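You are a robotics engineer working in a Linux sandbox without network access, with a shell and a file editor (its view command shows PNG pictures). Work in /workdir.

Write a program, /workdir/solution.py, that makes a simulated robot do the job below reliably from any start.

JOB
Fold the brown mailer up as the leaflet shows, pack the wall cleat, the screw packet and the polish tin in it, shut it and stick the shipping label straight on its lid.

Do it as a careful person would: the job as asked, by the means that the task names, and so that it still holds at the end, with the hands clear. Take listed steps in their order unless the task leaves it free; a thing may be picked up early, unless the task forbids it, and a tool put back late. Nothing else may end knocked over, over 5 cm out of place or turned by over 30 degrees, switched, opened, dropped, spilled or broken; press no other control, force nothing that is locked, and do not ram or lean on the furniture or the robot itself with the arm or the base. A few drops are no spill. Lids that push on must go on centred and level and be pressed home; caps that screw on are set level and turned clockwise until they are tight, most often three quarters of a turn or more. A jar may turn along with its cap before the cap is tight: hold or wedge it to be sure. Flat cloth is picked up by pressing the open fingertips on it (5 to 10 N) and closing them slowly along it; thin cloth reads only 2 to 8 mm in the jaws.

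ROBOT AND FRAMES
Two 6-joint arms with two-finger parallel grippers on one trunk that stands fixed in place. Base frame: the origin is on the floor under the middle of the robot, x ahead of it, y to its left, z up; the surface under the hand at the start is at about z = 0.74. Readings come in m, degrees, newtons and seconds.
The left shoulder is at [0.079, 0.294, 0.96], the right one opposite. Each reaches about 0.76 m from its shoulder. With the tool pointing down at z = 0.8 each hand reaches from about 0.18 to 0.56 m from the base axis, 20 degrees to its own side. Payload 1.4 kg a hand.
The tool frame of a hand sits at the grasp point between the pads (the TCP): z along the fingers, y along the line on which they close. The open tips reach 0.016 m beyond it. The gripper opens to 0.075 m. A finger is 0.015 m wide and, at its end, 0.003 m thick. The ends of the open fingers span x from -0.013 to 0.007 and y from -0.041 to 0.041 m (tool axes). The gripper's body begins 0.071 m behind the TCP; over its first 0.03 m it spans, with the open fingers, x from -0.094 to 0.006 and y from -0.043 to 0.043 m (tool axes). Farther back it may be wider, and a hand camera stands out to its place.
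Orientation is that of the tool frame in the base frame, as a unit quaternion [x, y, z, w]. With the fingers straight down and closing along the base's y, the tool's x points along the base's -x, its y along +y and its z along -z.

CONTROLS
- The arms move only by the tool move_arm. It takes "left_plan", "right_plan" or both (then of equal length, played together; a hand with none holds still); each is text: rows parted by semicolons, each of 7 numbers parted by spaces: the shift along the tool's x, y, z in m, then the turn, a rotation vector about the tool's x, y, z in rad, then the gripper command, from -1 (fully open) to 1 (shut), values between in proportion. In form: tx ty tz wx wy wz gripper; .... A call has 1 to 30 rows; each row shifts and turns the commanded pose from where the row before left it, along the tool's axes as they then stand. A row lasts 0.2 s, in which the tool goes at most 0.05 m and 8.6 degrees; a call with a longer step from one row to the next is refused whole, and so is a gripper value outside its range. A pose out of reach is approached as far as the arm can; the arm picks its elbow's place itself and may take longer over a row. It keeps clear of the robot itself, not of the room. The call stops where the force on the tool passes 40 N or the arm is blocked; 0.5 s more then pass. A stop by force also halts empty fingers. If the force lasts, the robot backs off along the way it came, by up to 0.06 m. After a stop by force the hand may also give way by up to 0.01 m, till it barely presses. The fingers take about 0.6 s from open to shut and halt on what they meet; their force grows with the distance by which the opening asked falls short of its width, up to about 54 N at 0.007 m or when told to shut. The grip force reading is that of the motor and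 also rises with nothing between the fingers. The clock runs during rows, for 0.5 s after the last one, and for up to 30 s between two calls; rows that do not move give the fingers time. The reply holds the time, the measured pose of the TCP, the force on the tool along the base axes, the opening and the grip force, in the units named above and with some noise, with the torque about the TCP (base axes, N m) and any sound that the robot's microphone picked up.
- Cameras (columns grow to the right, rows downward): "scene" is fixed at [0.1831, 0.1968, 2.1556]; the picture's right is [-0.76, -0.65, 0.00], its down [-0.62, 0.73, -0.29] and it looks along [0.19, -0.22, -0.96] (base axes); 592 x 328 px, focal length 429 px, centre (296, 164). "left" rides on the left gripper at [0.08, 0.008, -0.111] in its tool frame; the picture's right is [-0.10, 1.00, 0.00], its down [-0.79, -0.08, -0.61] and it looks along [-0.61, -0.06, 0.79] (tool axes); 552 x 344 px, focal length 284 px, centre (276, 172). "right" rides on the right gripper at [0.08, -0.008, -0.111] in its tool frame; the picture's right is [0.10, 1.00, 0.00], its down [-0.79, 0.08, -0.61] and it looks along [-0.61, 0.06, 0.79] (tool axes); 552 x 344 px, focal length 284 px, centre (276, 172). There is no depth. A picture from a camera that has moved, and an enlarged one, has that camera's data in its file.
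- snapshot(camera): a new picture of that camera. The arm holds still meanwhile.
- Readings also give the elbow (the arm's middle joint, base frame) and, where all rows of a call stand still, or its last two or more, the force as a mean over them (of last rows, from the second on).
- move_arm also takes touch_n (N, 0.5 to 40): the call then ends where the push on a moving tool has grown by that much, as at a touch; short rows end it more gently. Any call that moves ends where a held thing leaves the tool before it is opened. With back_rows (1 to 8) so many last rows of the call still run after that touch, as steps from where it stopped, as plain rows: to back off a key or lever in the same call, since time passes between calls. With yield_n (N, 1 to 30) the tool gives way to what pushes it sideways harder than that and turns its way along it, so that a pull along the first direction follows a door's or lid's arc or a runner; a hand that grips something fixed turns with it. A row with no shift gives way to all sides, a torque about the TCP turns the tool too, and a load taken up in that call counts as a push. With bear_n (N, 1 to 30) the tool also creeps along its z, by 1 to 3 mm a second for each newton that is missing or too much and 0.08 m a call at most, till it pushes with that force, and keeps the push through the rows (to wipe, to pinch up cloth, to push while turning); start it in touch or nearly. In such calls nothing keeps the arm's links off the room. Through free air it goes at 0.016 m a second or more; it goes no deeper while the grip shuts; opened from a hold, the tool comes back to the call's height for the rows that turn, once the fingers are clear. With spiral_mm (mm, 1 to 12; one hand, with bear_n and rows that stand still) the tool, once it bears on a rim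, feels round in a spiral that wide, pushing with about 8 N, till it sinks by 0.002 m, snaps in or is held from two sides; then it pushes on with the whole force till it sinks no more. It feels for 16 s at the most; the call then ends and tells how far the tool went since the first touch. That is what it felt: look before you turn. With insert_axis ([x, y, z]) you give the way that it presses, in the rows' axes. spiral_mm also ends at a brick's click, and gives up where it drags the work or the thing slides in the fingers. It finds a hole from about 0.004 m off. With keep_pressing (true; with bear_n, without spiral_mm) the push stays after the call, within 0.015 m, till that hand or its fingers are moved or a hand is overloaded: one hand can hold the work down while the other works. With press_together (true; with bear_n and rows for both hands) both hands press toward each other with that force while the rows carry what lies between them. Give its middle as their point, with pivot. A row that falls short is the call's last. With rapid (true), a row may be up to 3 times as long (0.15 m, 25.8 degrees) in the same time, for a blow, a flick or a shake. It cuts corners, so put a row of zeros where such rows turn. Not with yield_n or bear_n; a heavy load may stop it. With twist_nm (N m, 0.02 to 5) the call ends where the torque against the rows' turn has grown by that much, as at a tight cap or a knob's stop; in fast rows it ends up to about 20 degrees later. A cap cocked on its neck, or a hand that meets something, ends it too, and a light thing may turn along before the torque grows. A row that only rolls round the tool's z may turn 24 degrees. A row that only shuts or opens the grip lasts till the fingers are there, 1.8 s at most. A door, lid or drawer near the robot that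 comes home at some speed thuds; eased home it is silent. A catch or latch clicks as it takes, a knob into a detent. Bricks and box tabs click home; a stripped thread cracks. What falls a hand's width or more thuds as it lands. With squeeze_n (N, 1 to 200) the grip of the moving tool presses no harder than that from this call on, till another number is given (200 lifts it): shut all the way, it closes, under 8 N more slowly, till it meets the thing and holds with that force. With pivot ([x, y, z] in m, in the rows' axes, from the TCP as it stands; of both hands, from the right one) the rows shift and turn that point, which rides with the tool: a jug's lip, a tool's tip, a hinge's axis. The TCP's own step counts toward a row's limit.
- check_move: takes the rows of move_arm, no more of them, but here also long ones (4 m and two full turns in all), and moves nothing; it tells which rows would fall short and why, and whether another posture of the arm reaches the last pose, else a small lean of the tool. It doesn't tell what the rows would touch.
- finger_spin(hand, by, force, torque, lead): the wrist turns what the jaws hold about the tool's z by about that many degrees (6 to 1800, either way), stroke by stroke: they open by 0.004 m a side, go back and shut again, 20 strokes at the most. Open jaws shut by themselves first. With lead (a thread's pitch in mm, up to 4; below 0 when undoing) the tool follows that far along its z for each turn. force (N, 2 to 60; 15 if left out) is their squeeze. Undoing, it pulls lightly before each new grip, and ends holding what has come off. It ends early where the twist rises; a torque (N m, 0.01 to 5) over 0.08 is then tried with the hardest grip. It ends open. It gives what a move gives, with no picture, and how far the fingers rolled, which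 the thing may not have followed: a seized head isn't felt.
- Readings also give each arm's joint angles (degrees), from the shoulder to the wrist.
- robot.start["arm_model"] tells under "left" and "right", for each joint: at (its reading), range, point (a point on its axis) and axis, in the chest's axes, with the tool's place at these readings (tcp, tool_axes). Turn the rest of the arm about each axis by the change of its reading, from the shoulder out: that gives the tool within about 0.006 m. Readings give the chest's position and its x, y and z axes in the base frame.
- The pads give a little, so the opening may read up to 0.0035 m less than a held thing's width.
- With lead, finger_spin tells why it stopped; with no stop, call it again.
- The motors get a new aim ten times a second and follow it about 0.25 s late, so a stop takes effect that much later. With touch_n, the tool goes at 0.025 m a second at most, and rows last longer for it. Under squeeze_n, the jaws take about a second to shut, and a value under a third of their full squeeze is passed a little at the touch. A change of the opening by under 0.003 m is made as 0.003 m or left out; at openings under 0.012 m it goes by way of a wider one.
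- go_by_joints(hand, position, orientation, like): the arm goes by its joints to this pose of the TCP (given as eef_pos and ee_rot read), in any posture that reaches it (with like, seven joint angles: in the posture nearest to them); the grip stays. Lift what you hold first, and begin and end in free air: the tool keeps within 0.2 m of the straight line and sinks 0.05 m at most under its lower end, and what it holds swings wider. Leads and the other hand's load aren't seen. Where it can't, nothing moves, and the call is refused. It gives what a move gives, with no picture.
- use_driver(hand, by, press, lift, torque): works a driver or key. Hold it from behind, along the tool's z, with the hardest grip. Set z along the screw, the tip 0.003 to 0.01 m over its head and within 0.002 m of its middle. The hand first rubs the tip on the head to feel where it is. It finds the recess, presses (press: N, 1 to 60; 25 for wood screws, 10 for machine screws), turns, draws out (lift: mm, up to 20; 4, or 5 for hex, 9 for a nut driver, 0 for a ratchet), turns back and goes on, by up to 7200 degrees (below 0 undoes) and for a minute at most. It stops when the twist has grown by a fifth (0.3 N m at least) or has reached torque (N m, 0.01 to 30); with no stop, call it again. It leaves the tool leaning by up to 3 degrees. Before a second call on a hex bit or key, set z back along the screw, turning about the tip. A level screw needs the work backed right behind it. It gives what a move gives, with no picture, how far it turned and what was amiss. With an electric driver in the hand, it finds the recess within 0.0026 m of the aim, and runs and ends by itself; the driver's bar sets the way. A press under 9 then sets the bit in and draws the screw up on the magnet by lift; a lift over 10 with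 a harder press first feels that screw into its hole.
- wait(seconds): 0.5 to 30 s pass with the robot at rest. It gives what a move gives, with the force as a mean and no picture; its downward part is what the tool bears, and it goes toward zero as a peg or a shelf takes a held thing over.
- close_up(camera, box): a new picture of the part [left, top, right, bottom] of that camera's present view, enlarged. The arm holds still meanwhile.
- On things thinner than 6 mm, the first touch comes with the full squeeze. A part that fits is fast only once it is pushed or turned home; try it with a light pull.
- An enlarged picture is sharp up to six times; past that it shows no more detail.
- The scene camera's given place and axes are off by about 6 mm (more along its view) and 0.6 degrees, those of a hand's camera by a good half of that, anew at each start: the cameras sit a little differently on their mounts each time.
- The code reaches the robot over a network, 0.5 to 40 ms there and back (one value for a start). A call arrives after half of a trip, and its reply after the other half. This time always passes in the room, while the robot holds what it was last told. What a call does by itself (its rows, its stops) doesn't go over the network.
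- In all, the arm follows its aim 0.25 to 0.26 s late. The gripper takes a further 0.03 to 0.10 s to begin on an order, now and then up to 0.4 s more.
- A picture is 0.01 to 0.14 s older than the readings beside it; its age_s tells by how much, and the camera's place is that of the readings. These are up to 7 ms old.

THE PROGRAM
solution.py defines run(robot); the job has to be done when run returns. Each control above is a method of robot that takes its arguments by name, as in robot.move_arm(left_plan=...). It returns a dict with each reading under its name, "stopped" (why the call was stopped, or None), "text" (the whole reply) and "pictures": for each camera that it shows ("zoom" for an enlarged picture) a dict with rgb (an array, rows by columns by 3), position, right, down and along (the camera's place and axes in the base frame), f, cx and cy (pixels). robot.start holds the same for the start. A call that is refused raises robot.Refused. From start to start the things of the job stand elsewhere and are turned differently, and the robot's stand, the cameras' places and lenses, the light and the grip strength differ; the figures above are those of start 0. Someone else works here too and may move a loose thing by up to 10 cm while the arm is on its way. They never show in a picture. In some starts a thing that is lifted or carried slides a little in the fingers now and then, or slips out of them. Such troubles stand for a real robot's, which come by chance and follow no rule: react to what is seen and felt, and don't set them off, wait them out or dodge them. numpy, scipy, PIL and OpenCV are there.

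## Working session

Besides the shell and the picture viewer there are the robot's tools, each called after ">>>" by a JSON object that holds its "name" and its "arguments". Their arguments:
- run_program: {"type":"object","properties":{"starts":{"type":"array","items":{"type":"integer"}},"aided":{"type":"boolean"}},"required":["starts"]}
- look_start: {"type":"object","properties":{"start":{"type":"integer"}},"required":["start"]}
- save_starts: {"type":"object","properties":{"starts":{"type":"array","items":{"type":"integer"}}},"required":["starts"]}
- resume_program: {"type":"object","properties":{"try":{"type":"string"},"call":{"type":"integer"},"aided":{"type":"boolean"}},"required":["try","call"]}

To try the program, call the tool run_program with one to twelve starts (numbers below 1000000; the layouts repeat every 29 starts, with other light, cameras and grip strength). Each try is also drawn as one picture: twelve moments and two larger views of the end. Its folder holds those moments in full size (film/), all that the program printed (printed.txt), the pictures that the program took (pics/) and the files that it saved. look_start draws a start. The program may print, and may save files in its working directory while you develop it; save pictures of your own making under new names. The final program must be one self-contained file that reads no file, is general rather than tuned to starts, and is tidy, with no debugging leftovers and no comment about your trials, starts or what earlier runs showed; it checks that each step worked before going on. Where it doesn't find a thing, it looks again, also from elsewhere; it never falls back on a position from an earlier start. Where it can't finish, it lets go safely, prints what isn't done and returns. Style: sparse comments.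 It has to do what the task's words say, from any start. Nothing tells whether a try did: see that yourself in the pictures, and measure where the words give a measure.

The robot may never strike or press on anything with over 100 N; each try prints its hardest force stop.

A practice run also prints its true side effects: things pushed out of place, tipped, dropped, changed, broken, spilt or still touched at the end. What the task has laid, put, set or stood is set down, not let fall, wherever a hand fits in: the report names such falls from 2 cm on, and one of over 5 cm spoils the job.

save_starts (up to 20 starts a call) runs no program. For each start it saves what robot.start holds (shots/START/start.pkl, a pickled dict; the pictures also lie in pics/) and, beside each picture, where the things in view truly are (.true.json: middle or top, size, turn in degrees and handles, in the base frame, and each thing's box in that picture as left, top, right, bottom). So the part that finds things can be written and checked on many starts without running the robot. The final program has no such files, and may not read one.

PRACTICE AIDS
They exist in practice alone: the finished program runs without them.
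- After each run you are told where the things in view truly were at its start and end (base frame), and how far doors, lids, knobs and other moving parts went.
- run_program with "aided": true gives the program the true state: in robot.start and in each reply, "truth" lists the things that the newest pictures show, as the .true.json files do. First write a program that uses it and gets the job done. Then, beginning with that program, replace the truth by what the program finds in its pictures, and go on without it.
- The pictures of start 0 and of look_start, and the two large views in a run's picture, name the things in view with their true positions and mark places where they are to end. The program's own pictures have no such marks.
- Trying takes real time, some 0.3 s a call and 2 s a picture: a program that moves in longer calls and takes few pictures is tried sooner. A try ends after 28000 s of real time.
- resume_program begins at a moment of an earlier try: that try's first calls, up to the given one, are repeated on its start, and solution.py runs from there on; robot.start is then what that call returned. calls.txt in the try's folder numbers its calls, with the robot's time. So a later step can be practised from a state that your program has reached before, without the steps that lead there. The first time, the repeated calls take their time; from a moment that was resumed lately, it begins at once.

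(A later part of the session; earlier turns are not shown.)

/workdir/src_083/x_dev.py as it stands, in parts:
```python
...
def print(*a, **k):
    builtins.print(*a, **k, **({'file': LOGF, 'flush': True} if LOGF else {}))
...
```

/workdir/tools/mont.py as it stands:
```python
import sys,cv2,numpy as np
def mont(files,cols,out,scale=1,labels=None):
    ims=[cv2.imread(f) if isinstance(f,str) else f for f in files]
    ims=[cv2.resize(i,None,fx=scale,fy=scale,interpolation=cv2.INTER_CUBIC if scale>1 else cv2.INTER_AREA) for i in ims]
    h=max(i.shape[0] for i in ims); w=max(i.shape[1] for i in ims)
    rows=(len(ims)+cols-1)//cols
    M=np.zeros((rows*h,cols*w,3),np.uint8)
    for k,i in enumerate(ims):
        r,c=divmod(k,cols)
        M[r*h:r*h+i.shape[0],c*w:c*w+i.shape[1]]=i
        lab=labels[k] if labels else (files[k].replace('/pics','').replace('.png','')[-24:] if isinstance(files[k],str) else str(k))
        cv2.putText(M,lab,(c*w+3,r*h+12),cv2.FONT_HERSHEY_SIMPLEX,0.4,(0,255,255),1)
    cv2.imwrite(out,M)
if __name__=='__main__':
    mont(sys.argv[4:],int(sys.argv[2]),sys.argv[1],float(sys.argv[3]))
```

```bash
cd /workdir && cat src/e_rig.py src/h_pack.py
```

```text
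# ---------------------------------------------------------------- moving

DOWN = axes(-EZ, -EX)


def leaning(yaw, lean):
    """Hand axes with the fingers leaning toward a heading, closing level and across it."""
    return turn(EZ, yaw) @ turn(EY, -lean) @ DOWN


def grip_for(width):
    return float(np.clip(1 - 2 * width / JAW, -1, 1))


class Rig:
    """The robot in calibrated coordinates."""

    def __init__(self, robot):
        self.robot, self.reply = robot, robot.start
        self.arm = {hand: Arm(hand, robot.start) for hand in HANDS}
        self.aim = {hand: self.read(hand) for hand in HANDS}
        self.grip = dict.fromkeys(HANDS, -1.0)
        self.bench, self.laden, self.clicks, self.halted = None, False, 0, set()
        pictures = robot.start['pictures']
        self.gain = {camera: balance(picture['rgb']) for camera, picture in pictures.items()}
        self.scene = View(pictures['scene'])
        for hand in HANDS:
            self.arm[hand].camera = inv(self.read(hand)) @ View(pictures[hand]).given

    def read(self, hand):
        return pose(Rotation.from_quat(self.reply[hand + '_ee_rot']).as_matrix(), self.reply[hand + '_eef_pos'])

    def where(self, hand):
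        return self.arm[hand].to_true(self.read(hand))

    def goal(self, hand):
        return self.arm[hand].to_true(self.aim[hand])

    def force(self, hand):
        return np.array(self.reply.get(hand + '_mean force', self.reply[hand + '_contact_force']))

    def width(self, hand):
        return self.reply[hand + '_grip_width']

    def ease(self, hand, T, mailer=None, jaw=JAW, spare=0):
        """The least of a hand's room to the things about it (mm; they may come nearer by spare) and to its joints' ends."""
        arm = self.arm[hand]
        centres, radii = arm.spheres(T, jaw)
        radii = radii - (np.linalg.norm(centres - T[:3, 3], axis=1) < 0.025 + jaw / 2) * 8 * MM
        trunk = np.maximum(centres[:, 0] - 0.162, centres[:, 2] - 0.862)
        rooms = [(trunk - radii).min(), (centres[:, 2] - radii - TABLE)[2 * len(FINGER):].min()]
        rooms += [thing.clearance(centres, radii) + spare * MM for thing in (mailer, self.bench) if thing]
        return min(min(rooms) / MM, 3 * arm.room(T))

    def move(self, paths, step=0.04, swing=7.5, rest=0, **options):
        """Plays lists of poses, or of (pose, jaw width), one list for each hand."""
        tracks = {hand: [] for hand in paths}
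        last = {hand: self.goal(hand) for hand in paths}
        for k in range(max(map(len, paths.values()))):
            legs, count = {}, 1
            for hand, path in paths.items():
                target = path[min(k, len(path) - 1)]
                if isinstance(target, tuple):
                    target, self.grip[hand] = target[0], grip_for(target[1])
                d = gap(last[hand], target)
                count = max(count, int(np.ceil(max(norm(d[:3]) / step, np.degrees(norm(d[3:])) / swing) - 1e-3)))
                legs[hand] = target
            for hand, target in legs.items():
                tracks[hand] += [(self.arm[hand].to_read(blend(last[hand], target, (i + 1) / count)), self.grip[hand])
                                 for i in range(count)]
                last[hand] = target
        for track in tracks.values():
            track += track[-1:] * rest
        self.play(tracks, **options)

    def play(self, tracks, **options):
        while any(tracks.values()):
            plans, aim = {}, dict(self.aim)
            for hand, track in tracks.items():
                rows = []
                for target, grip in track[:30]:
                    d = gap(aim[hand], target)
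                    d *= min(1, 0.0495 / (norm(d[:3]) + 1e-9), 0.149 / (norm(d[3:]) + 1e-9))
                    rows.append(' '.join(f'{v:.6f}' for v in (*d, grip)))
                    aim[hand] = aim[hand] @ nudge(d)
                plans[hand + '_plan'] = ';'.join(rows)
            try:
                self.reply = self.robot.move_arm(**plans, **options)
            except self.robot.Refused as refusal:
                raise Trouble(f'a move was refused: {refusal}') from None
            self.aim, done, stopped, text = aim, 30, self.reply['stopped'], self.reply['text']
            self.clicks += text.count('click')
            if stopped or 'out of reach' in text:
                self.aim |= {hand: self.read(hand) for hand in tracks}
                self.halted |= set(tracks)
                slipped = re.search(r'row (\d+).*left the tool', stopped or '')
                short = re.search(r'out of reach.*?row (\d+).*short by ([\d.]+) m and ([\d.]+)', text)
                if slipped and not self.laden:
                    done = int(slipped[1])
                elif short and not stopped and float(short[2]) < 0.013 and float(short[3]) < 8:
                    done = int(short[1])
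                else:
                    raise Trouble(stopped or 'a pose was out of reach')
            for track in tracks.values():
                del track[:done]

    def anchor(self):
        """After a stop the commanded pose is known only roughly; a move by the joints sets it anew."""
        for hand in sorted(self.halted):
            T = self.aim[hand]
            try:
                self.reply = self.robot.go_by_joints(hand=hand, position=T[:3, 3].tolist(), like=list(self.reply[hand + '_joint angles']),
                                                     orientation=Rotation.from_matrix(T[:3, :3]).as_quat().tolist())
            except self.robot.Refused:
                continue
            self.halted.remove(hand)

    def go(self, hand, *path, **options):
        self.move({hand: list(path)}, **options)

    def pause(self, seconds):
        self.reply = self.robot.wait(seconds=seconds)

    def look(self, camera, box=None):
        if box is None:
            picture = self.robot.snapshot(camera=camera)['pictures'][camera]
        else:
            picture = self.robot.close_up(camera=camera, box=[int(v) for v in box])['pictures']['zoom']
        if self.gain[camera] is None:
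            self.gain[camera] = balance(picture['rgb'])
        view = View(picture, self.gain[camera])
        if camera == 'scene':
            view.T = self.scene.T
        else:
            arm = self.arm[camera]
            view.read = view.given @ inv(arm.camera)
            view.hand = arm.to_true(view.read)
            view.T = view.hand @ arm.camera @ arm.mount
        return view

    def zoom(self, points, margin=0.02):
        """An enlarged picture of the scene camera that holds these points."""
        pixels = self.scene.project(points)
        pad = margin * self.scene.f / norm(np.mean(points, 0) - self.scene.T[:3, 3])
        size = self.scene.size
        half = size / 2 * np.clip(((np.ptp(pixels, axis=0) + 2 * pad) / size).max(), 1 / 6, 1)
        middle = np.clip((pixels.min(0) + pixels.max(0)) / 2, half, size - half)
        return self.look('scene', np.r_[middle - half, middle + half])


def parked(hand):
    return tool(turn(EZ, SIDE[hand] * 5) @ DOWN, (0.27, SIDE[hand] * 0.32, 0.96))


def apart(rig, left, right):
    """The room between the two arms at these poses (mm)."""
    (a, r), (b, s) = rig.arm['left'].spheres(left, 0), rig.arm['right'].spheres(right, 0.01)
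    return (np.linalg.norm(a[:, None] - b, axis=2) - r[:, None] - s).min() / MM


def settle(rig, hand, T, jaw, tolerance=2 * MM, extra=(0, 0, 0)):
    """Brings the fingertips to T; returns the shift that makes up for the joints' sag."""
    extra = vec(*extra)
    for _ in range(3):
        rig.go(hand, (shifted(T, extra), jaw), step=0.015, rest=1)
        short = apply(T, TIP) - apply(rig.where(hand), TIP)
        if norm(short) < tolerance:
            break
        extra += 0.8 * short
    return extra


def bear_down(rig, poses, extra, force):
    """Sets hands down at poses on a surface and lowers their shifts until each one bears on it."""
    rig.move({hand: [shifted(T, extra[hand])] for hand, T in poses.items()}, step=0.006)
    for _ in range(5):
        rig.move({hand: [shifted(rig.arm[hand].pushing(T, -EZ * force, CORNER), extra[hand])] for hand, T in poses.items()},
                 step=0.005, rest=2)
        light = [hand for hand in poses if rig.force(hand)[2] < force + 1.5]
        if not light:
            break
        for hand in light:
            extra[hand] = extra[hand] - EZ * 1.5 * MM


def travel(rig, hand, target, mailer=None, jaw=None):
    """Goes to a pose by the roomiest of a few ways, turning as the joints would."""
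    arm, start = rig.arm[hand], rig.goal(hand)
    a, b, shift = arm.inverse(start)[0], arm.inverse(target)[0], target[:3, 3] - start[:3, 3]
    shares = np.linspace(0, 1, 3 + int(max(norm(shift) / 0.03, np.degrees(np.abs(b - a)).max() / 6.5)))[1:]
    line = [pose(arm.forward(a + t * (b - a))[:3, :3], start[:3, 3] + t * shift) for t in shares[:-1]]
    best = (-np.inf, None)
    for z, (x, y) in itertools.product((0, 0.05), ((0, 0), (0, 0.05), (-0.05, 0.1), (-0.08, 0), (0.05, 0))):
        way = [shifted(T, np.sin(np.pi * t) * vec(x, arm.side * y, z)) for T, t in zip(line, shares)]
        least = min(rig.ease(hand, T, mailer) for T in way)
        if least > best[0] + 3:
            best = (least, way)
        if least > 30:
            break
    dbg_travel(hand, best[0])
    rig.go(hand, *[T if jaw is None else (T, jaw) for T in best[1] + [target]], rest=1)


def free_hands(rig, mailer):
    """Opens the fingers a little, backs them out of whatever they were at and brings the hands home."""
    rig.laden = False
    for hand in HANDS:
        for way in (-rig.where(hand)[:3, 2] * 0.06, EZ * 0.06, EZ * 0.1):
            T = rig.where(hand)
            if norm(T[:3, 3] - parked(hand)[:3, 3]) < 0.02:
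                break
            try:
                rig.go(hand, (T, min(rig.width(hand) + 0.014, JAW)), rest=2, squeeze_n=200)
                rig.go(hand, shifted(T, way), step=0.012)
                travel(rig, hand, parked(hand), mailer, JAW)
            except Trouble:
                continue


def observe(rig, mailer, *free):
    """Looks where the mailer lies now and how the named panels stand."""
    def fit(guess):
        view = rig.zoom(np.vstack([rim_points(guess), rim_points(guess.folded(dict.fromkeys(free[:1], 0)))]))
        seen, share = refit([view], guess, free)
        for name in free:
            angle = fold_angle(view, seen, name, seen.angles[name] + np.arange(-100, 41, 5))
            if abs(angle - seen.angles[name]) > 20:
                seen, share = max((seen, share), refit([view], seen.folded({name: angle}), free), key=lambda found: found[1])
        return seen, share

    seen, share = fit(mailer)
    if share < 0.45:
        guess, _ = find_mailer(rig.look('scene'), mailer, range(-60, 61, 3))
        seen, share = max((seen, share), fit(guess), key=lambda found: found[1])
    dbg_seen(rig, seen, share, free)
    if share < 0.17:
        raise Trouble('the mailer does not look as it should')
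    return seen


# ---------------------------------------------------------------- sliding, carrying and packing

SURE = 0.75  # how well a shape must fit for an item to count as found
PRESSES = ((15, 0), (27, 0), (39, 0), (39, 90))  # lean and roll; leaning more, the pads would not touch
BERTHS = {'wall cleat': (0, 36, 90, 21), 'screw packet': (-44, -14, 90, 0), 'polish tin': (38, -25, 0, 0)}


def following(rig, hand, points, mailer, presses):
    """The longest run of poses, all leaning alike, that puts a hand's shut fingers on these points; and its merit."""
    best = ([], 0)
    for yaw, (lean, roll) in itertools.product((-20, -50, 10), presses):
        poses = [tool(leaning(SIDE[hand] * yaw, lean) @ turn(EZ, SIDE[hand] * roll), point, CORNER) for point in points]
        rooms = list(itertools.takewhile(lambda room: room > 7, (rig.ease(hand, T, mailer, 0) for T in poses)))
        merit = min(rooms + [36]) / 12 - lean / 30 - abs(roll) / 90
        if len(rooms) + merit > len(best[0]) + best[1]:
            best = (poses[:len(rooms)], merit)
    return best


def shove(rig, route, holds, mailer=None, presses=PRESSES, force=4):
    """Presses fingertips on a thing and slides it along as much of a route as they can follow.

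    Each of the holds names a spot on the thing for one hand or for both; the best one is used."""
    best = (-np.inf, None)
    for hold in holds:
        paths, merits = zip(*[following(rig, hand, [apply(T, spot) for T in route], mailer, presses)
                              for hand, spot in hold.items()])
        stages = list(itertools.takewhile(lambda poses: len(poses) == 1 or apart(rig, *poses) > 30, zip(*paths)))
        score = len(stages) + min(merits) - (100 * norm(hold['left'][:2]) if len(hold) == 1 else 0)
        if len(stages) > 1 and score > best[0]:
            best = (score, dict(zip(hold, zip(*stages))))
    paths = best[1]
    if paths is None:
        raise Trouble('no hand reaches the thing to slide it')

    def dragging(hand, A, B):
        way = unit(B[:3, 3] - A[:3, 3] - EZ * 0.2 * MM)
        return shifted(rig.arm[hand].pushing(shifted(B, way * 5 * MM), force * (0.9 * way - EZ), CORNER), EZ * extra[hand][2])

    extra = {}
    for hand, path in paths.items():
        travel(rig, hand, shifted(path[0], EZ * 0.04), mailer, 0)
        extra[hand] = settle(rig, hand, shifted(path[0], EZ * 0.008), 0)
    bear_down(rig, {hand: path[0] for hand, path in paths.items()}, extra, force)
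    dbg_note('shove', len(paths['left']), len(route), *[((apply(rig.where(h), TIP) - apply(p[0], TIP)) * 1000, rig.force(h), round(np.degrees(np.arccos(-p[0][2, 2]))), extra[h] * 1000) for h, p in paths.items()])
    rig.move({hand: [dragging(hand, A, B) for A, B in zip(path, path[1:])] for hand, path in paths.items()}, step=0.011, rest=1)
    dbg_note('  end', *[((apply(rig.where(h), TIP) - apply(p[-1], TIP)) * 1000, rig.force(h)) for h, p in paths.items()], route[len(paths['left']) - 1][:2, 3] * 1000, heading(route[len(paths['left']) - 1]))
    rig.move({hand: [shifted(rig.where(hand), EZ * 0.06)] for hand in paths}, step=0.015)
    for hand in paths:
        travel(rig, hand, parked(hand), mailer, JAW)


def two_holds(middle, reach, angles):
    return [{hand: middle + SIDE[hand] * reach * vec(cosd(a), sind(a), 0) for hand in HANDS} for a in angles]


def move_box(rig, mailer, place):
    side = Side(rig, mailer, 'right')
    grip_wall(side)
    slide(rig, mailer, place, 'right')
    let_go(side, 0.04, 0.085)
    side.go(parked('right'))


def locate_items(rig, names, mailer):
    """Finds items from above or with the left hand's camera, which moves on while one stays hidden."""
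    bench, missing = rig.bench, list(names)
    for aside in (vec(0, 0, 0), vec(-0.01, -0.14, 0.01), vec(0.07, 0.04, 0), vec(-0.06, 0.02, 0)):
        travel(rig, 'left', shifted(parked('left'), aside), mailer, JAW)
        views = [rig.look('left'), rig.look('scene')]
        for name in list(missing):
            place, fit = max((find_item(view, name, bench) for view in views), key=lambda found: found[1])
            dbg_item(rig, name, place, fit)
            if fit > SURE:
                bench.items[name] = place
                missing.remove(name)
        if not missing:
            return
    raise Trouble(f'the {missing[0]} is not to be seen')


def pick(rig, name, T, mailer):
    """Grips an item with the left hand, whose pose T is set right by a last look and returned."""
    arm, width, place = rig.arm['left'], ITEMS[name][0] * MM, rig.bench.items[name]
    travel(rig, 'left', shifted(T, EZ * 0.07 + T[:3, 0] * 0.025), mailer, JAW)
    seen, fit = find_item(rig.look('left'), name, rig.bench)
    dbg_item(rig, name, seen, fit)
    if fit < SURE or norm(seen[:3, 3] - place[:3, 3]) > 0.015:
        raise Trouble(f'the {name} is no longer where it was')
    twist = 0 if name == 'polish tin' else wrap(heading(seen) - heading(place), 180)
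    T = tool(turn(EZ, twist) @ T[:3, :3], seen[:3, 3] + EZ * MM)
    extra = settle(rig, 'left', shifted(T, EZ * 0.022), width + 0.02, 3 * MM)
    for roll in (0, 4, -4):  # a finger that is off the table slides up the cleat's bevel
        bear_down(rig, {'left': about(apply(T, TIP), T[:3, 0], roll) @ T}, {'left': extra}, 3.5)
        dbg_note('low', (apply(rig.where('left'), TIP) - apply(T, TIP)) * 1000, rig.force('left'))
        if apply(rig.where('left'), TIP)[2] > TABLE + 0.008:
            raise Trouble(f'the fingers do not get down round the {name}')
        rig.go('left', (rig.goal('left'), 0), rest=6, squeeze_n=30)
        dbg_note('held', rig.width('left') * 1000)
        if not is_held(rig, name):
            break
        if rig.width('left') > width - 3 * MM:
            rig.laden = True
            return T
        rig.go('left', (rig.goal('left'), width + 0.02), rest=3)
    raise Trouble(f'the {name} is not firmly in the fingers')


def is_held(rig, name):
    return rig.grip['left'] == 1 and -8 < rig.width('left') / MM - ITEMS[name][0] < 3


def set_down(rig, name, T, mailer):
    travel(rig, 'left', shifted(T, EZ * 0.035), mailer)
    extra = settle(rig, 'left', shifted(T, EZ * 0.012), 0, 3 * MM)
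    rig.go('left', shifted(T, extra + EZ * 2 * MM), step=0.005, rest=1)
    dbg_note('set', (apply(rig.where('left'), TIP) - apply(T, TIP)) * 1000, rig.force('left'))
    rig.laden = False
    rig.go('left', (rig.goal('left'), ITEMS[name][0] * MM + 0.016), rest=3, squeeze_n=200)
    rig.go('left', shifted(T, extra + EZ * 0.06), step=0.015)


def carry(rig, name, grasp, mailer, goal=None):
    """Takes an item to a place on the table or, with no place given, into the box; failing that, back."""
    T = pick(rig, name, grasp[0], mailer)
    try:
        rig.go('left', shifted(T, EZ * 0.01), shifted(T, EZ * 0.035), step=0.012)
        if goal is None:
            put_in(rig, mailer, name, grasp[1])
        else:
            set_down(rig, name, tool(leaning(heading(goal) - 90, grasp[1]), goal[:3, 3] + EZ * MM), mailer)
    except Trouble:
        if is_held(rig, name):
            rig.go('left', shifted(rig.where('left'), EZ * (0.03 if goal is not None else 0.09)), step=0.015)
            set_down(rig, name, T, mailer)
        raise


def rearrange(rig, mailer, name, grasp, goal):
    """Carries an item to a place or, with no grasp, drags it by some shifts."""
    dbg_note('stage', name, goal[:2, 3] * 1000 if grasp else goal[-1] * 1000)
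    if grasp:
        carry(rig, name, grasp, mailer, goal)
    else:
        route = [shifted(rig.bench.items[name], shift) for shift in [np.zeros(3)] + goal]
        spots = np.vstack([np.zeros(3), 0.7 * footprint(name, np.eye(4))[::2]]) + EZ * THICK
        shove(rig, route, [{'left': spot} for spot in spots], mailer)


def put_in(rig, mailer, name, lean):
    x, y, yaw, tilt = BERTHS[name]
    level = mailer.place[:3, :3] @ leaning(90 - yaw, lean)
    R = turn(mailer.way(1, 0), tilt) @ level
    width = ITEMS[name][0]

    def raised(z):
        return tool(R, mailer.at(x, y - z * np.tan(np.radians(tilt)), 3 + z + width / 2 * sind(tilt)))

    gate, rim = tool(level, mailer.at(-250, -20, 120)), shifted(raised(105), mailer.way(-70, -10) * MM)
    travel(rig, 'left', gate, mailer)
    rig.go('left', rim, raised(95), step=0.03, rest=1)
    extra = settle(rig, 'left', raised(28), 0)
    rig.go('left', shifted(raised(2), extra), step=0.007, rest=1)
    dbg_note('down', tipat(rig, mailer, 'left'), rig.force('left'), extra * 1000, rig.width('left') * 1000)
    rig.laden = False
    rig.go('left', (shifted(raised(2), extra), (width + 6 + tilt / 4) * MM), rest=3, squeeze_n=200)
    rig.go('left', shifted(raised(25), extra), step=0.01)
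    rig.go('left', raised(95), rim, gate, step=0.03)
    travel(rig, 'left', parked('left'), mailer, JAW)


def share_in_box(view, mailer, name):
    """How much of an item's face the camera sees on the box's floor."""
    step = 2 * MM
    floor = apply(mailer.place, grid((-0.095, -0.062), (0.095, 0.062), step, THICK))
    area = cv2.contourArea(np.float32(item_outline(name)[:, :2]))
    return view.sample(np.float32(item_mask(view, name)), view.project(floor), 0).sum() * step ** 2 / area


def is_packed(rig, mailer, name):
    share = share_in_box(rig.zoom(rim_points(mailer)[RIM_PANEL == 0], 0.04), mailer, name)
    dbg_note('in box', name, round(share, 2))
    return share > 0.3
```

```bash
cd /workdir && cat src/f_plan.py tools/lib.py tools/reach.py
```

```text
# ---------------------------------------------------------------- laying out the work

PIVOT = vec(0, 60, 0) * MM  # the flat blank turns about this point in the least room
CARRY_LEANS = (0, 10, 20, 30)
LEANS = {'wall cleat': (8, 16, 24), 'screw packet': (0, 8, 16, 24), 'polish tin': (12, 18)}


class Ground:
    """A map of how far each place on the table is from some outlines."""

    STEP, LOW = 3 * MM, vec(0, -0.8)

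    def __init__(self, outlines):
        free = np.ones((500, 340), np.uint8)
        for outline in outlines:
            cv2.fillPoly(free, [np.round((outline[:, :2] - self.LOW) / self.STEP).astype(np.int32)], 0)
        self.map = (cv2.distanceTransform(free, cv2.DIST_L2, 5) - cv2.distanceTransform(1 - free, cv2.DIST_L2, 5)) * self.STEP

    def room(self, points):
        """The least distance of a set of points, or of each of several sets."""
        cells = (points[..., :2] - self.LOW) / self.STEP
        return map_coordinates(self.map, [cells[..., 1], cells[..., 0]], order=1, mode='nearest').min(-1, initial=1)


def footprint(name, place):
    corners = apply(place, item_outline(name))
    return np.concatenate([np.linspace(a, b, 1 + int(norm(b - a) / 0.012), endpoint=False)
                           for a, b in zip(corners, np.roll(corners, -1, 0))])


def others(bench, name):
    return [footprint(other, place) for other, place in bench.items.items() if other != name]


def lying(mailer):
    return [corners for corners in mailer.corners().values() if corners[:, 2].min() < TABLE + THICK]


class Stations:
    """Where the mailer lies for each stage of the job."""

    def __init__(self, bench):
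        feeder = apply(bench.label, flat(np.vstack([FEEDER, rectangle(LABEL)])))[:, 1].max()
        x = max(0.378, bench.front + 0.05)
        y = min(max(0, feeder + 0.275), bench.left - 0.355)
        self.flat = on_table(min(0.352, bench.back - 0.345), y, -90)
        self.folding = on_table(x, y, -90)
        self.last_wall = on_table(x, max(y + 0.06, feeder + 0.375), -90)
        self.packing = on_table(x - 0.005, max(y - 0.04, feeder + 0.2, -0.11), -70)
        self.shutting = on_table(0.378, max(0, feeder + 0.28), -90)


def blank_route(bench, start, goal):
    """Places along which the flat blank gets to its goal with the most room."""
    a, b = apply(start, PIVOT), apply(goal, PIVOT)
    shortest = wrap(heading(goal) - heading(start))
    best = (-np.inf, None)
    for angle, x, y, early in itertools.product({shortest, shortest - 360 * np.sign(shortest)}, (0, 0.03, 0.06),
                                                (0, -0.02, 0.02), (0, 0.5, 1)):
        if abs(angle) > 250:
            continue
        via = b + vec(x, y, 0)
        first = np.sign(angle) * min(abs(angle), 50) * early
        stages = [(a, 0), (via, first), (via, angle), (b, angle)]
        route = [start]
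        for (p, u), (q, v) in zip(stages, stages[1:]):
            count = int(np.ceil(max(norm(q - p) / 0.02, abs(v - u) / 6)))
            route += [tool(turn(EZ, u + t * (v - u)) @ start[:3, :3], p + t * (q - p), PIVOT)
                      for t in np.linspace(0, 1, count + 1)[1:]]
        rims = [apply(place, RIM[::3]) for place in route[1:] or route]
        room = min(min(bench.clearance(rim, 0), rim[:, 0].min() - 0.11, bench.left + 0.01 - rim[:, 1].max()) for rim in rims)
        score = 10 * min(room, 0.02) - 0.5 * np.vstack(rims)[:, 1].max() - 0.001 * len(route)
        if score > best[0]:
            best = (score, route)
    return best[1]


def grasp_room(rig, name, T, mailer, ground):
    """How much room the left hand has to come down round an item (mm)."""
    jaw = ITEMS[name][0] * MM + 0.02
    points = rig.arm['left'].spheres(T, jaw)[0]
    crowd = 20 + (ground.room(points[points[:, 2] < TABLE + THICK + 4 * MM]) - 4 * MM) / MM
    return min(rig.ease('left', T, mailer, jaw), rig.ease('left', shifted(T, EZ * 0.07), mailer), 4 * crowd - 60)


def best_grasp(rig, name, place, mailer, leans):
    """The roomiest pose in which the left hand takes an item, with its lean; or None."""
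    ground = Ground(others(rig.bench, name) + lying(mailer))
    yaws = range(-105, 106, 15) if name == 'polish tin' else (heading(place) + 90, heading(place) - 90)
    options = [(tool(leaning(yaw, lean), place[:3, 3]), lean) for yaw in yaws for lean in leans]
    rooms = [min(grasp_room(rig, name, T, mailer, ground), 60) - 0.2 * lean for T, lean in options]
    return options[int(np.argmax(rooms))] if max(rooms) > 12 else None


def drag_path(rig, name, place, mailer):
    """The shortest way along which an item can slide to where the hand can take it: shifts, or None."""
    bench, step, half = rig.bench, 0.01, 30
    shifts = grid((-half * step,) * 2, ((half + 0.5) * step,) * 2, step, 0)
    feet = footprint(name, place) + shifts[:, :, None]
    room = np.min([Ground(others(bench, name) + lying(mailer)).room(feet), bench.left - feet[..., 1].max(-1),
                   feet[..., 0].min(-1) - bench.front], 0)
    least = min(room[half, half] - 2 * MM, 0.01)
    queue, seen = [(0, [(half, half)])], set()
    while queue:
        cost, cells = heapq.heappop(queue)
        here = cells[-1]
        if here in seen:
            continue
        seen.add(here)
        shift = shifts[here]
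        if norm(shift) > 0.03 and room[here] > 0.015 and here[0] % 2 == here[1] % 2 == 0 and all(
                best_grasp(rig, name, shifted(place, shift - unit(shift) * lag), mailer, CARRY_LEANS) for lag in (-0.005, 0.01)):
            return [shifts[cell] for cell in cells[:0:-2]][::-1]
        for move in itertools.product((-1, 0, 1), repeat=2):
            cell = (here[0] + move[0], here[1] + move[1])
            if cell not in seen and 0 <= min(cell) and max(cell) <= 2 * half and room[cell] > least:
                heapq.heappush(queue, (cost + norm(move) * (1 + 200 * max(0.025 - room[cell], 0)), cells + [cell]))
    return None


class Staging:
    """Chooses how to get the items out of the blank's way, to places from where they can be packed."""

    def __init__(self, rig, mailer, box, route=(), stations=()):
        self.rig, self.mailer, self.box = rig, mailer, box
        self.swept, self.work = (Ground([corners for place in places for corners in lying(Mailer(place))])
                                 for places in (route, stations))

    def room(self, foot):
        return min(self.swept.room(foot) - 0.012, self.work.room(foot) - 0.026)

    def suits(self, name, place):
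        return self.room(footprint(name, place)) > 0 and best_grasp(self.rig, name, place, self.box, LEANS[name])

    def spot(self, name, lean, before=np.inf):
        """The foremost free place along the table's left edge, or None."""
        bench = self.rig.bench
        ground, spots = Ground(others(bench, name) + lying(self.mailer)), []
        for x, y, yaw in itertools.product(np.arange(bench.front + 0.03, min(before, 0.62), 0.01),
                                           bench.left - np.arange(0.033, 0.3, 0.01), (0, -30, 30, -60)):
            place = on_table(x, y, yaw + 90)
            foot = footprint(name, place)
            room = min(self.room(foot) - 0.005, ground.room(foot) - 0.014, bench.left - 0.005 - foot[:, 1].max(),
                       foot[:, 0].min() - bench.front - 0.003)
            if room > 0:
                spots.append((x - 0.5 * y + abs(yaw) / 1500 - 2 * min(room, 0.008), yaw, place))
        for _, yaw, place in sorted(spots, key=lambda spot: spot[0]):
            if (grasp_room(self.rig, name, tool(leaning(yaw, lean), place[:3, 3]), self.mailer, ground) > 20
                    and self.suits(name, place)):
                return place
        return None

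    def next_move(self):
        """An item with its grasp and the place to carry it to, or with no grasp and the shifts to drag it by."""
        rig, items = self.rig, self.rig.bench.items
        names = sorted(items, key=lambda name: items[name][0, 3])
        amiss = [name for name in names if not self.suits(name, items[name])]
        grasps = {name: best_grasp(rig, name, items[name], self.mailer, CARRY_LEANS) for name in names}
        for name in sorted(names, key=lambda name: (name not in amiss, bool(grasps[name]))) * bool(amiss):
            if grasps[name]:
                goal = self.spot(name, grasps[name][1], np.inf if name in amiss else items[name][0, 3] - 0.025)
            else:
                goal = drag_path(rig, name, items[name], self.mailer)
            if goal is not None:
                return name, grasps[name], goal
        return None
import glob,pickle,json,sys,os
sys.path.insert(0,'/workdir/tools')
for _f in sorted(glob.glob('/workdir/src/[a-w]_*.py'))+['/workdir/src/x_dev.py']:
    exec(compile(open(_f).read(),_f,'exec'))
from mont import mont
def shot(n): return pickle.load(open('/workdir/shots/%d/start.pkl'%n,'rb'))
def truth(n): return {t['name']:t for t in json.load(open(sorted(glob.glob('/workdir/shots/%d/pics/*scene*.true.json'%n))[0]))['things']}
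def loadck(f):
    global STATE
    STATE=base64.b64encode(open(f,'rb').read()); return restore(None)
def loadpic(f):
    j=json.load(open(f.replace('.png','.json'))); j['rgb']=cv2.imread(f)[...,::-1].copy(); return j

# ---- offline collision model
def _seg(a,b,n): return np.linspace(np.array(a,float),np.array(b,float),n)
def _finger():
    P=[]
    for z in list(np.arange(16,-20,-4.0))+list(np.arange(-20,-65,-7.0)):
        xm=np.interp(-z,[-16,-8,0,12,24,35,42,49,54,64],[-6,-12,-22,-34,-46,-58,-68,-82,-94,-94]); t=np.interp(-z,[-16,55],[2.5,20])
        for x in np.linspace(xm,6,max(2,int((6-xm)/10)+1)):
            P+= [(x,0,z),(x,t,z)]
    return np.array(P)
FING=_finger()
BODY=np.array([(x,y,z) for x in np.linspace(-94,6,8) for y in np.linspace(-45,45,7) for z in (-64,-80,-95)]
  +[(-44+30*cosd(a),30*sind(a),z) for a in range(0,360,30) for z in (-105,-125,-145)]
  +[(80+a,b,-111+c) for a in (-15,15) for b in (-21,0,21) for c in (-15,15)]+[(x,y,-111) for x in range(-10,80,12) for y in (-6,6)],float)
def hand_pts(T,w,fingers=True):
    F=[FING*(1,s,1)+(0,s*w*500,0) for s in (-1,1)]
    if fingers=='only': return apply(T,np.vstack(F)*MM)
    if not fingers: F=[f[f[:,2]<-20] for f in F]
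    return apply(T,np.vstack(F+[BODY])*MM)
def arm_balls(arm,T):
    q,_=arm.inverse(arm.to_read(T)); _,(s,e,p,w),R4=arm.chain(q)
    C=np.vstack([_seg(e,p,7),_seg(p,w,3),w+R4[:,2]*0.04,w+R4[:,2]*0.075,w-R4[:,2]*0.02]); return C,np.r_[[0.035]*7,[0.038]*3,0.033,0.033,0.03]
def poly_dist(o,p):
    a,b=o,np.roll(o,-1,0); d=b-a
    t=np.clip(((p[:,None]-a)*d).sum(-1)/(d*d).sum(-1),0,1)
    return np.linalg.norm(p[:,None]-a-t[...,None]*d,axis=-1).min(1)*~inside(o,p)
def panel_gaps(m,P,r=0,names=None):
    fr=m.frames(); out={}
    for n in names or NAMES:
        q=apply(inv(fr[n]),P); out[n]=float((np.hypot(poly_dist(PANELS[n][3],q[:,:2]),q[:,2]-CARD/2)-CARD/2-r).min())*1000
    return out
def body_gap(P,r=0): return float((np.maximum(P[:,0]-0.162,P[:,2]-0.862)-r).min())*1000
def report(arm,T,w,m=None,skip=(),fingers=True):
    H=hand_pts(T,w,fingers); C,r=arm_balls(arm,T)
    o=dict(room=arm.room(arm.to_read(T)),table=min((hand_pts(T,w,False)[:,2]-TABLE).min(),(C[:,2]-r-TABLE).min())*1000,body=min(body_gap(H),body_gap(C[5:],r[5:])))
    if m is not None:
        names=[n for n in NAMES if n not in skip]
        g=panel_gaps(m,H,names=names or ["floor"]); g2=panel_gaps(m,C,r,names=names or ["floor"]); g={k:min(g[k],g2[k]) for k in g}
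        k=min(g,key=g.get); o[k]=g[k]
    return o
def fmt(o): return ' '.join('%s=%.0f'%kv for kv in o.items())
def arms_gap(arms,Ts,ws):
    S=[]
    for h in HANDS:
        H=hand_pts(Ts[h],ws[h]); C,r=arm_balls(arms[h],Ts[h]); S.append((np.vstack([H,C]),np.r_[np.zeros(len(H)),r]))
    from scipy.spatial.distance import cdist
    return float((cdist(S[0][0],S[1][0])-S[0][1][:,None]-S[1][1]).min())*1000
def draw(m,hands,eye,at,arms=None,f=700,size=(460,360),label=''):
    """hands: list of (hand,T,w); eye, at in mailer mm"""
    eye,at=m.at(*eye),m.at(*at); z=unit(at-eye); x=unit(np.cross(z,EZ if abs(z[2])<0.99 else m.way(0,1))); C=inv(pose(np.c_[x,np.cross(z,x),z],eye))
    im=np.full((size[1],size[0],3),(90,120,80),np.uint8); zb=np.full(im.shape[:2],0.0)
    U,V=np.meshgrid((np.arange(size[0])-size[0]/2)/f,(np.arange(size[1])-size[1]/2)/f)
    def face(P,col):
        q=apply(C,P); n=np.cross(q[1]-q[0],q[2]-q[0])
        for k in range(3,len(q)):
            if norm(n)<1e-9: n=np.cross(q[1]-q[0],q[k]-q[0])
        if norm(n)<1e-12 or q[:,2].min()<0.02: return
        n=unit(n); px=np.round((q[:,:2]/q[:,2:]*f+np.array(size)/2)*16).astype(np.int32)
        mk=np.zeros(im.shape[:2],np.uint8); cv2.fillPoly(mk,[px],1,shift=4); cv2.polylines(mk,[px],True,2,shift=4)
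        iz=(n[0]*U+n[1]*V+n[2])/(n@q[0]+1e-12); iz=np.clip(iz,1/q[:,2].max(),1/q[:,2].min()); ok=(mk>0)&(iz>zb-1e-4); zb[ok]=iz[ok]
        im[ok]=np.array(col)*(0.6+0.4*abs(n@unit((0.3,-0.5,-0.8)))); im[ok&(mk==2)]=np.array(col)*0.45
    def prism(T,A,B,col):
        A,B=apply(T,np.array(A,float)),apply(T,np.array(B,float)); face(A,col); face(B,col)
        for i in range(len(A)): face(np.array([A[i-1],A[i],B[i]]),col); face(np.array([A[i-1],B[i],B[i-1]]),col)
    def box(T,lo,hi,col): prism(T,*[[vec(x,y,z)*MM for x,y in ((lo[0],lo[1]),(hi[0],lo[1]),(hi[0],hi[1]),(lo[0],hi[1]))] for z in (lo[2],hi[2])],col)
    for n,T in m.frames().items():
        o=PANELS[n][3]
        for zz,col in ((0,(110,150,200)),(CARD,(130,190,235))): face(apply(T,np.c_[o,np.full(len(o),zz)]),col)
    for h,T,w in hands:
        col=(200,120,120) if h=='left' else (120,120,210)
        ol=[(6,16),(-6,16),(-22,0),(-58,-35),(-94,-54),(-94,-64),(6,-64)]
        for s in (-1,1): prism(T,[vec(x,s*w*500,z)*MM for x,z in ol],[vec(x,s*(w*500+2.5+(16-z)*17.5/71),z)*MM for x,z in ol],col)
        box(T,(-94,-45,-95),(6,45,-64),col); box(T,(-70,-26,-190),(-18,26,-95),col); box(T,(66,-14,-125),(94,14,-97),(60,60,60)); box(T,(-18,-4,-115),(66,4,-107),(60,60,60))
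    cv2.putText(im,label,(3,size[1]-5),cv2.FONT_HERSHEY_SIMPLEX,0.4,(255,255,255),1)
    return im
ARMS={h:Arm(h,shot(16)) for h in HANDS}

class Dry(Rig):
    """offline rig: prints least room and gaps per call"""
    def __init__(s,m=None,skip=(),quiet=False):
        s.arm={h:Arm(h,shot(16)) for h in HANDS}; s.aim={h:parked(h) for h in HANDS}; s.grip=dict.fromkeys(HANDS,-1.0); s.m=m; s.skip=skip; s.n=0; s.worst={}; s.quiet=quiet; s.shots=[]; s.bench=None
    def read(s,h): return s.aim[h]
    def force(s,h): return vec(0,0,getattr(s,"fz",18))
    def width(s,h): return (1-s.grip[h])/2*JAW
    def play(s,tracks,**o):
        W={}
        for k in range(max(map(len,tracks.values()))):
            ws={h:s.width(h) for h in HANDS}
            for h,t in tracks.items():
                s.aim[h]=t[k][0]; ws[h]=(1-t[k][1])/2*JAW
            r={}
            for h in tracks:
                r.update({h[0]+':'+a:b for a,b in report(s.arm[h],s.aim[h],ws[h],s.m,s.skip,fingers=False).items()})
            r['arms']=arms_gap(s.arm,s.aim,ws)
            for a,b in r.items(): W[a]=min(W.get(a,1e9),b); s.worst[a]=min(s.worst.get(a,1e9),b)
        s.n+=1; s.shots.append([(h,s.aim[h].copy(),s.width(h)) for h in HANDS])
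        bad={a:b for a,b in W.items() if b<(8 if 'room' in a else 20)}
        if bad and not s.quiet: print(' ',s.n,fmt(bad))
def dbg(*a,**k): pass
def dbl(*a,**k): pass
Dry.pause=lambda s,t:None
Dry.where=lambda s,h:s.goal(h)
def layout(n):
    s=shot(n); t=truth(n); p=s['pictures']['scene']; b=Bench([View(p,balance(p['rgb']))])
    for k in [n]+[k for k in map(int,os.listdir('/workdir/shots')) if k%29==n%29]:
        l=truth(k).get('shipping label')
        if l: break
    b.label=pose(turn(EZ,l['yaw']),l['centre']); m=t['brown mailer']
    b.items={k:on_table(*t[k]['centre'][:2],t[k]['yaw']+90*(t[k]['size'][0]>t[k]['size'][1])) for k in ITEMS if k in t}
    return b,Mailer(on_table(*m['centre'][:2],m['yaw'])),b.items
def dbg_note(*a,**k): pass
dbg_travel=dbg_seen=dbg_item=dbg_label=dbg_note
def overlay(v,m,col=(0,255,255)):
    im=np.ascontiguousarray(v.rgb.clip(0,255).astype(np.uint8)[...,::-1])
    for c in m.corners().values(): cv2.polylines(im,[np.round(v.project(c)*16).astype(np.int32)],True,col,1,cv2.LINE_AA,4)
    return im
def pics(run,kind='zoom'): return sorted(glob.glob(f'/workdir/runs/{run}/pics/*_{kind}.png'))
def sview(rig,f):
    v=View(loadpic(f),rig.gain['scene']); v.T=rig.scene.T; return v
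exec(open('/workdir/tools/lib.py').read())
expect_layers=lambda *a:None
class Quick(Dry):
    def play(s,tracks,**o):
        s.n+=1
        for k in range(max(map(len,tracks.values()))):
            for h,t in tracks.items():
                s.aim[h]=t[k][0]; r=s.arm[h].room(t[k][0])
                if r<s.worst.get(h,(99,))[0]:
                    q=np.degrees(s.arm[h].inverse(t[k][0])[0]); lim=np.degrees(s.arm[h].limits); d=np.r_[q-lim[:,0],lim[:,1]-q]; j=int(d.argmin())
                    s.worst[h]=(r,s.n,('-+'[j//6]+str(j%6)) if abs(d[j]-r)<0.01 else 'far')
        s.clicks+=1
D=Quick(); D.clicks=0
def dry(f):
    D.aim={h:parked(h) for h in HANDS}; D.grip=dict.fromkeys(HANDS,-1.0); D.worst={}; D.n=0; f(D)
    return ' '.join('%s%3.0f@%-2d%-3s'%(h[0],*D.worst[h]) for h in HANDS if h in D.worst)
EARS={'left back ear':90,'right back ear':90}
UP=EARS|{'back':45,'front':85}
LIDDED=FORMED|{'left wing':93,'right wing':93}
F=Dry(quiet=True); F.clicks=0
_p=Dry.play
def _play2(s,tracks,**o):
    before=dict(s.worst); _p(s,tracks,**o); s.clicks=getattr(s,'clicks',0)+1
    for k,v in s.worst.items():
        if v!=before.get(k): s.at[k]=s.n
Dry.play=_play2
def full(f,m=None,skip=(),lim=26):
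    F.aim={h:parked(h) for h in HANDS}; F.grip=dict.fromkeys(HANDS,-1.0); F.worst={}; F.at={}; F.n=0; F.m=m; F.skip=skip; f(F)
    return ' '.join('%s=%.0f@%d'%(k,v,F.at[k]) for k,v in F.worst.items() if v<(12.5 if 'room' in k else lim))
Flap.beyond=lambda s:-3
```

```bash
cd /workdir && cat src/d_wares.py && grep -h -E '^\[[0-9]+\] +( cleat|packet|sh tin) ' runs/08[0-9]_*/log.txt runs/07[0-9]_*/log.txt | python3 -c "
import sys,re,numpy as np
rows=[]
for l in sys.stdin:
    m=re.match(r'\[\d+\] +(cleat|packet|sh tin) ([\d.]+) \[ *([-\d.]+) +([-\d.]+) *\] (-?\d+) \| \[ *([-\d.]+) +([-\d.]+)',l)
    if m: rows.append((m[1],float(m[2]),np.hypot(float(m[3])-float(m[6]),float(m[4])-float(m[7]))))
for n in ('cleat','packet','sh tin'):
    r=np.array([x[1:] for x in rows if x[0]==n])
    for lo,hi in ((0,.6),(.6,.75),(.75,.8),(.8,.85),(.85,.88),(.88,.91),(.91,1.1)):
        s=r[(r[:,0]>=lo)&(r[:,0]<hi)]
        if len(s): print(n,lo,hi,len(s),np.round(np.percentile(s[:,1],[50,90,100]),1))
"
```

```text
ITEMS = {'wall cleat': (44, 130), 'screw packet': (48, 70), 'polish tin': (52, 52)}
THICK = 16 * MM


def item_outline(name):
    """Corners of an item's foot; x runs across its narrow side."""
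    a, b = vec(*ITEMS[name]) * MM / 2
    if a == b:
        return np.array([(a * cosd(t), a * sind(t), 0) for t in range(0, 360, 15)])
    return vec((a, b, 0), (-a, b, 0), (-a, -b, 0), (a, -b, 0))


def item_mask(view, name):
    warm, yellow = view.warm, view.yellow
    mask = {'wall cleat': (warm > 0.27) & (yellow > 0.3 * warm) & (yellow < 0.85 * warm),
            'screw packet': yellow < -0.18,
            'polish tin': (warm > 0.35) & (yellow < 0.25 * warm)}[name].astype(np.uint8)
    kernel = np.ones((3, 3), np.uint8)
    return cv2.morphologyEx(cv2.morphologyEx(mask, cv2.MORPH_CLOSE, kernel), cv2.MORPH_OPEN, kernel)


def hull(points):
    return cv2.convexHull(np.float32(points))[:, 0]


def find_item(view, name, bench):
    """The pose of an item that lies flat on the table and how well its shape fits (0 to 1), or None."""
    foot = item_outline(name)
    corners = np.vstack([foot, foot + EZ * THICK])
    area = cv2.contourArea(np.float32(foot[:, :2]))
    best = (None, 0)
    for contour in cv2.findContours(item_mask(view, name), cv2.RETR_EXTERNAL, cv2.CHAIN_APPROX_NONE)[0]:
        pixels = hull(contour[:, 0] + 0.5)
        if len(pixels) < 4 or view.rays(pixels)[:, 2].max() > -0.1:
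            continue
        ground = np.float32(view.on_level(pixels, TABLE + THICK / 2)[:, :2])
        if not 0.6 < cv2.contourArea(ground) / area < 2.2:
            continue
        centre, (w, h), yaw = cv2.minAreaRect(ground)
        rim = np.concatenate([np.linspace(a, b, 1 + int(norm(b - a) / 2), endpoint=False)
                              for a, b in zip(pixels, np.roll(pixels, -1, 0))])

        def placed(x):
            return pose(turn(EZ, x[2]), (x[0] * MM, x[1] * MM, TABLE))

        def misfit(x):
            shape = hull(view.project(apply(placed(x), corners)))
            return [cv2.pointPolygonTest(shape, (float(u), float(v)), True) - 0.5 for u, v in rim]

        x = vec(centre[0] / MM, centre[1] / MM, yaw + 90 * (w > h))
        x += least_squares(lambda d: misfit(x + d - 100), np.full(3, 100.0), diff_step=1e-3, loss='soft_l1').x - 100
        shape = hull(view.project(apply(placed(x), corners)))
        common = cv2.intersectConvexConvex(shape, pixels)[0]
        overlap = common / (cv2.contourArea(shape) + cv2.contourArea(pixels) - common)
        if overlap > best[1] and bench.holds(placed(x)):
            best = (placed(x), overlap)
    return best
cleat 0.6 0.75 9 [ 3.5 33.  35. ]
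cleat 0.75 0.8 3 [2.2 3.  3.3]
cleat 0.8 0.85 13 [17.8 20.8 22. ]
cleat 0.85 0.88 54 [ 3.8 16.9 25.8]
cleat 0.88 0.91 70 [ 6.9 16.9 28.2]
cleat 0.91 1.1 256 [ 4.6  7.4 20.8]
packet 0.8 0.85 6 [0.9 1.1 1.4]
packet 0.88 0.91 88 [11.1 12.  13.2]
packet 0.91 1.1 269 [ 3.9  8.3 26.8]
sh tin 0.75 0.8 5 [7.2 7.9 8. ]
sh tin 0.8 0.85 39 [ 3.6 11.8 12. ]
sh tin 0.85 0.88 69 [ 7.   9.5 12.5]
sh tin 0.88 0.91 110 [ 3.  16.4 16.5]
sh tin 0.91 1.1 139 [ 4.6  7.2 21.8]
```

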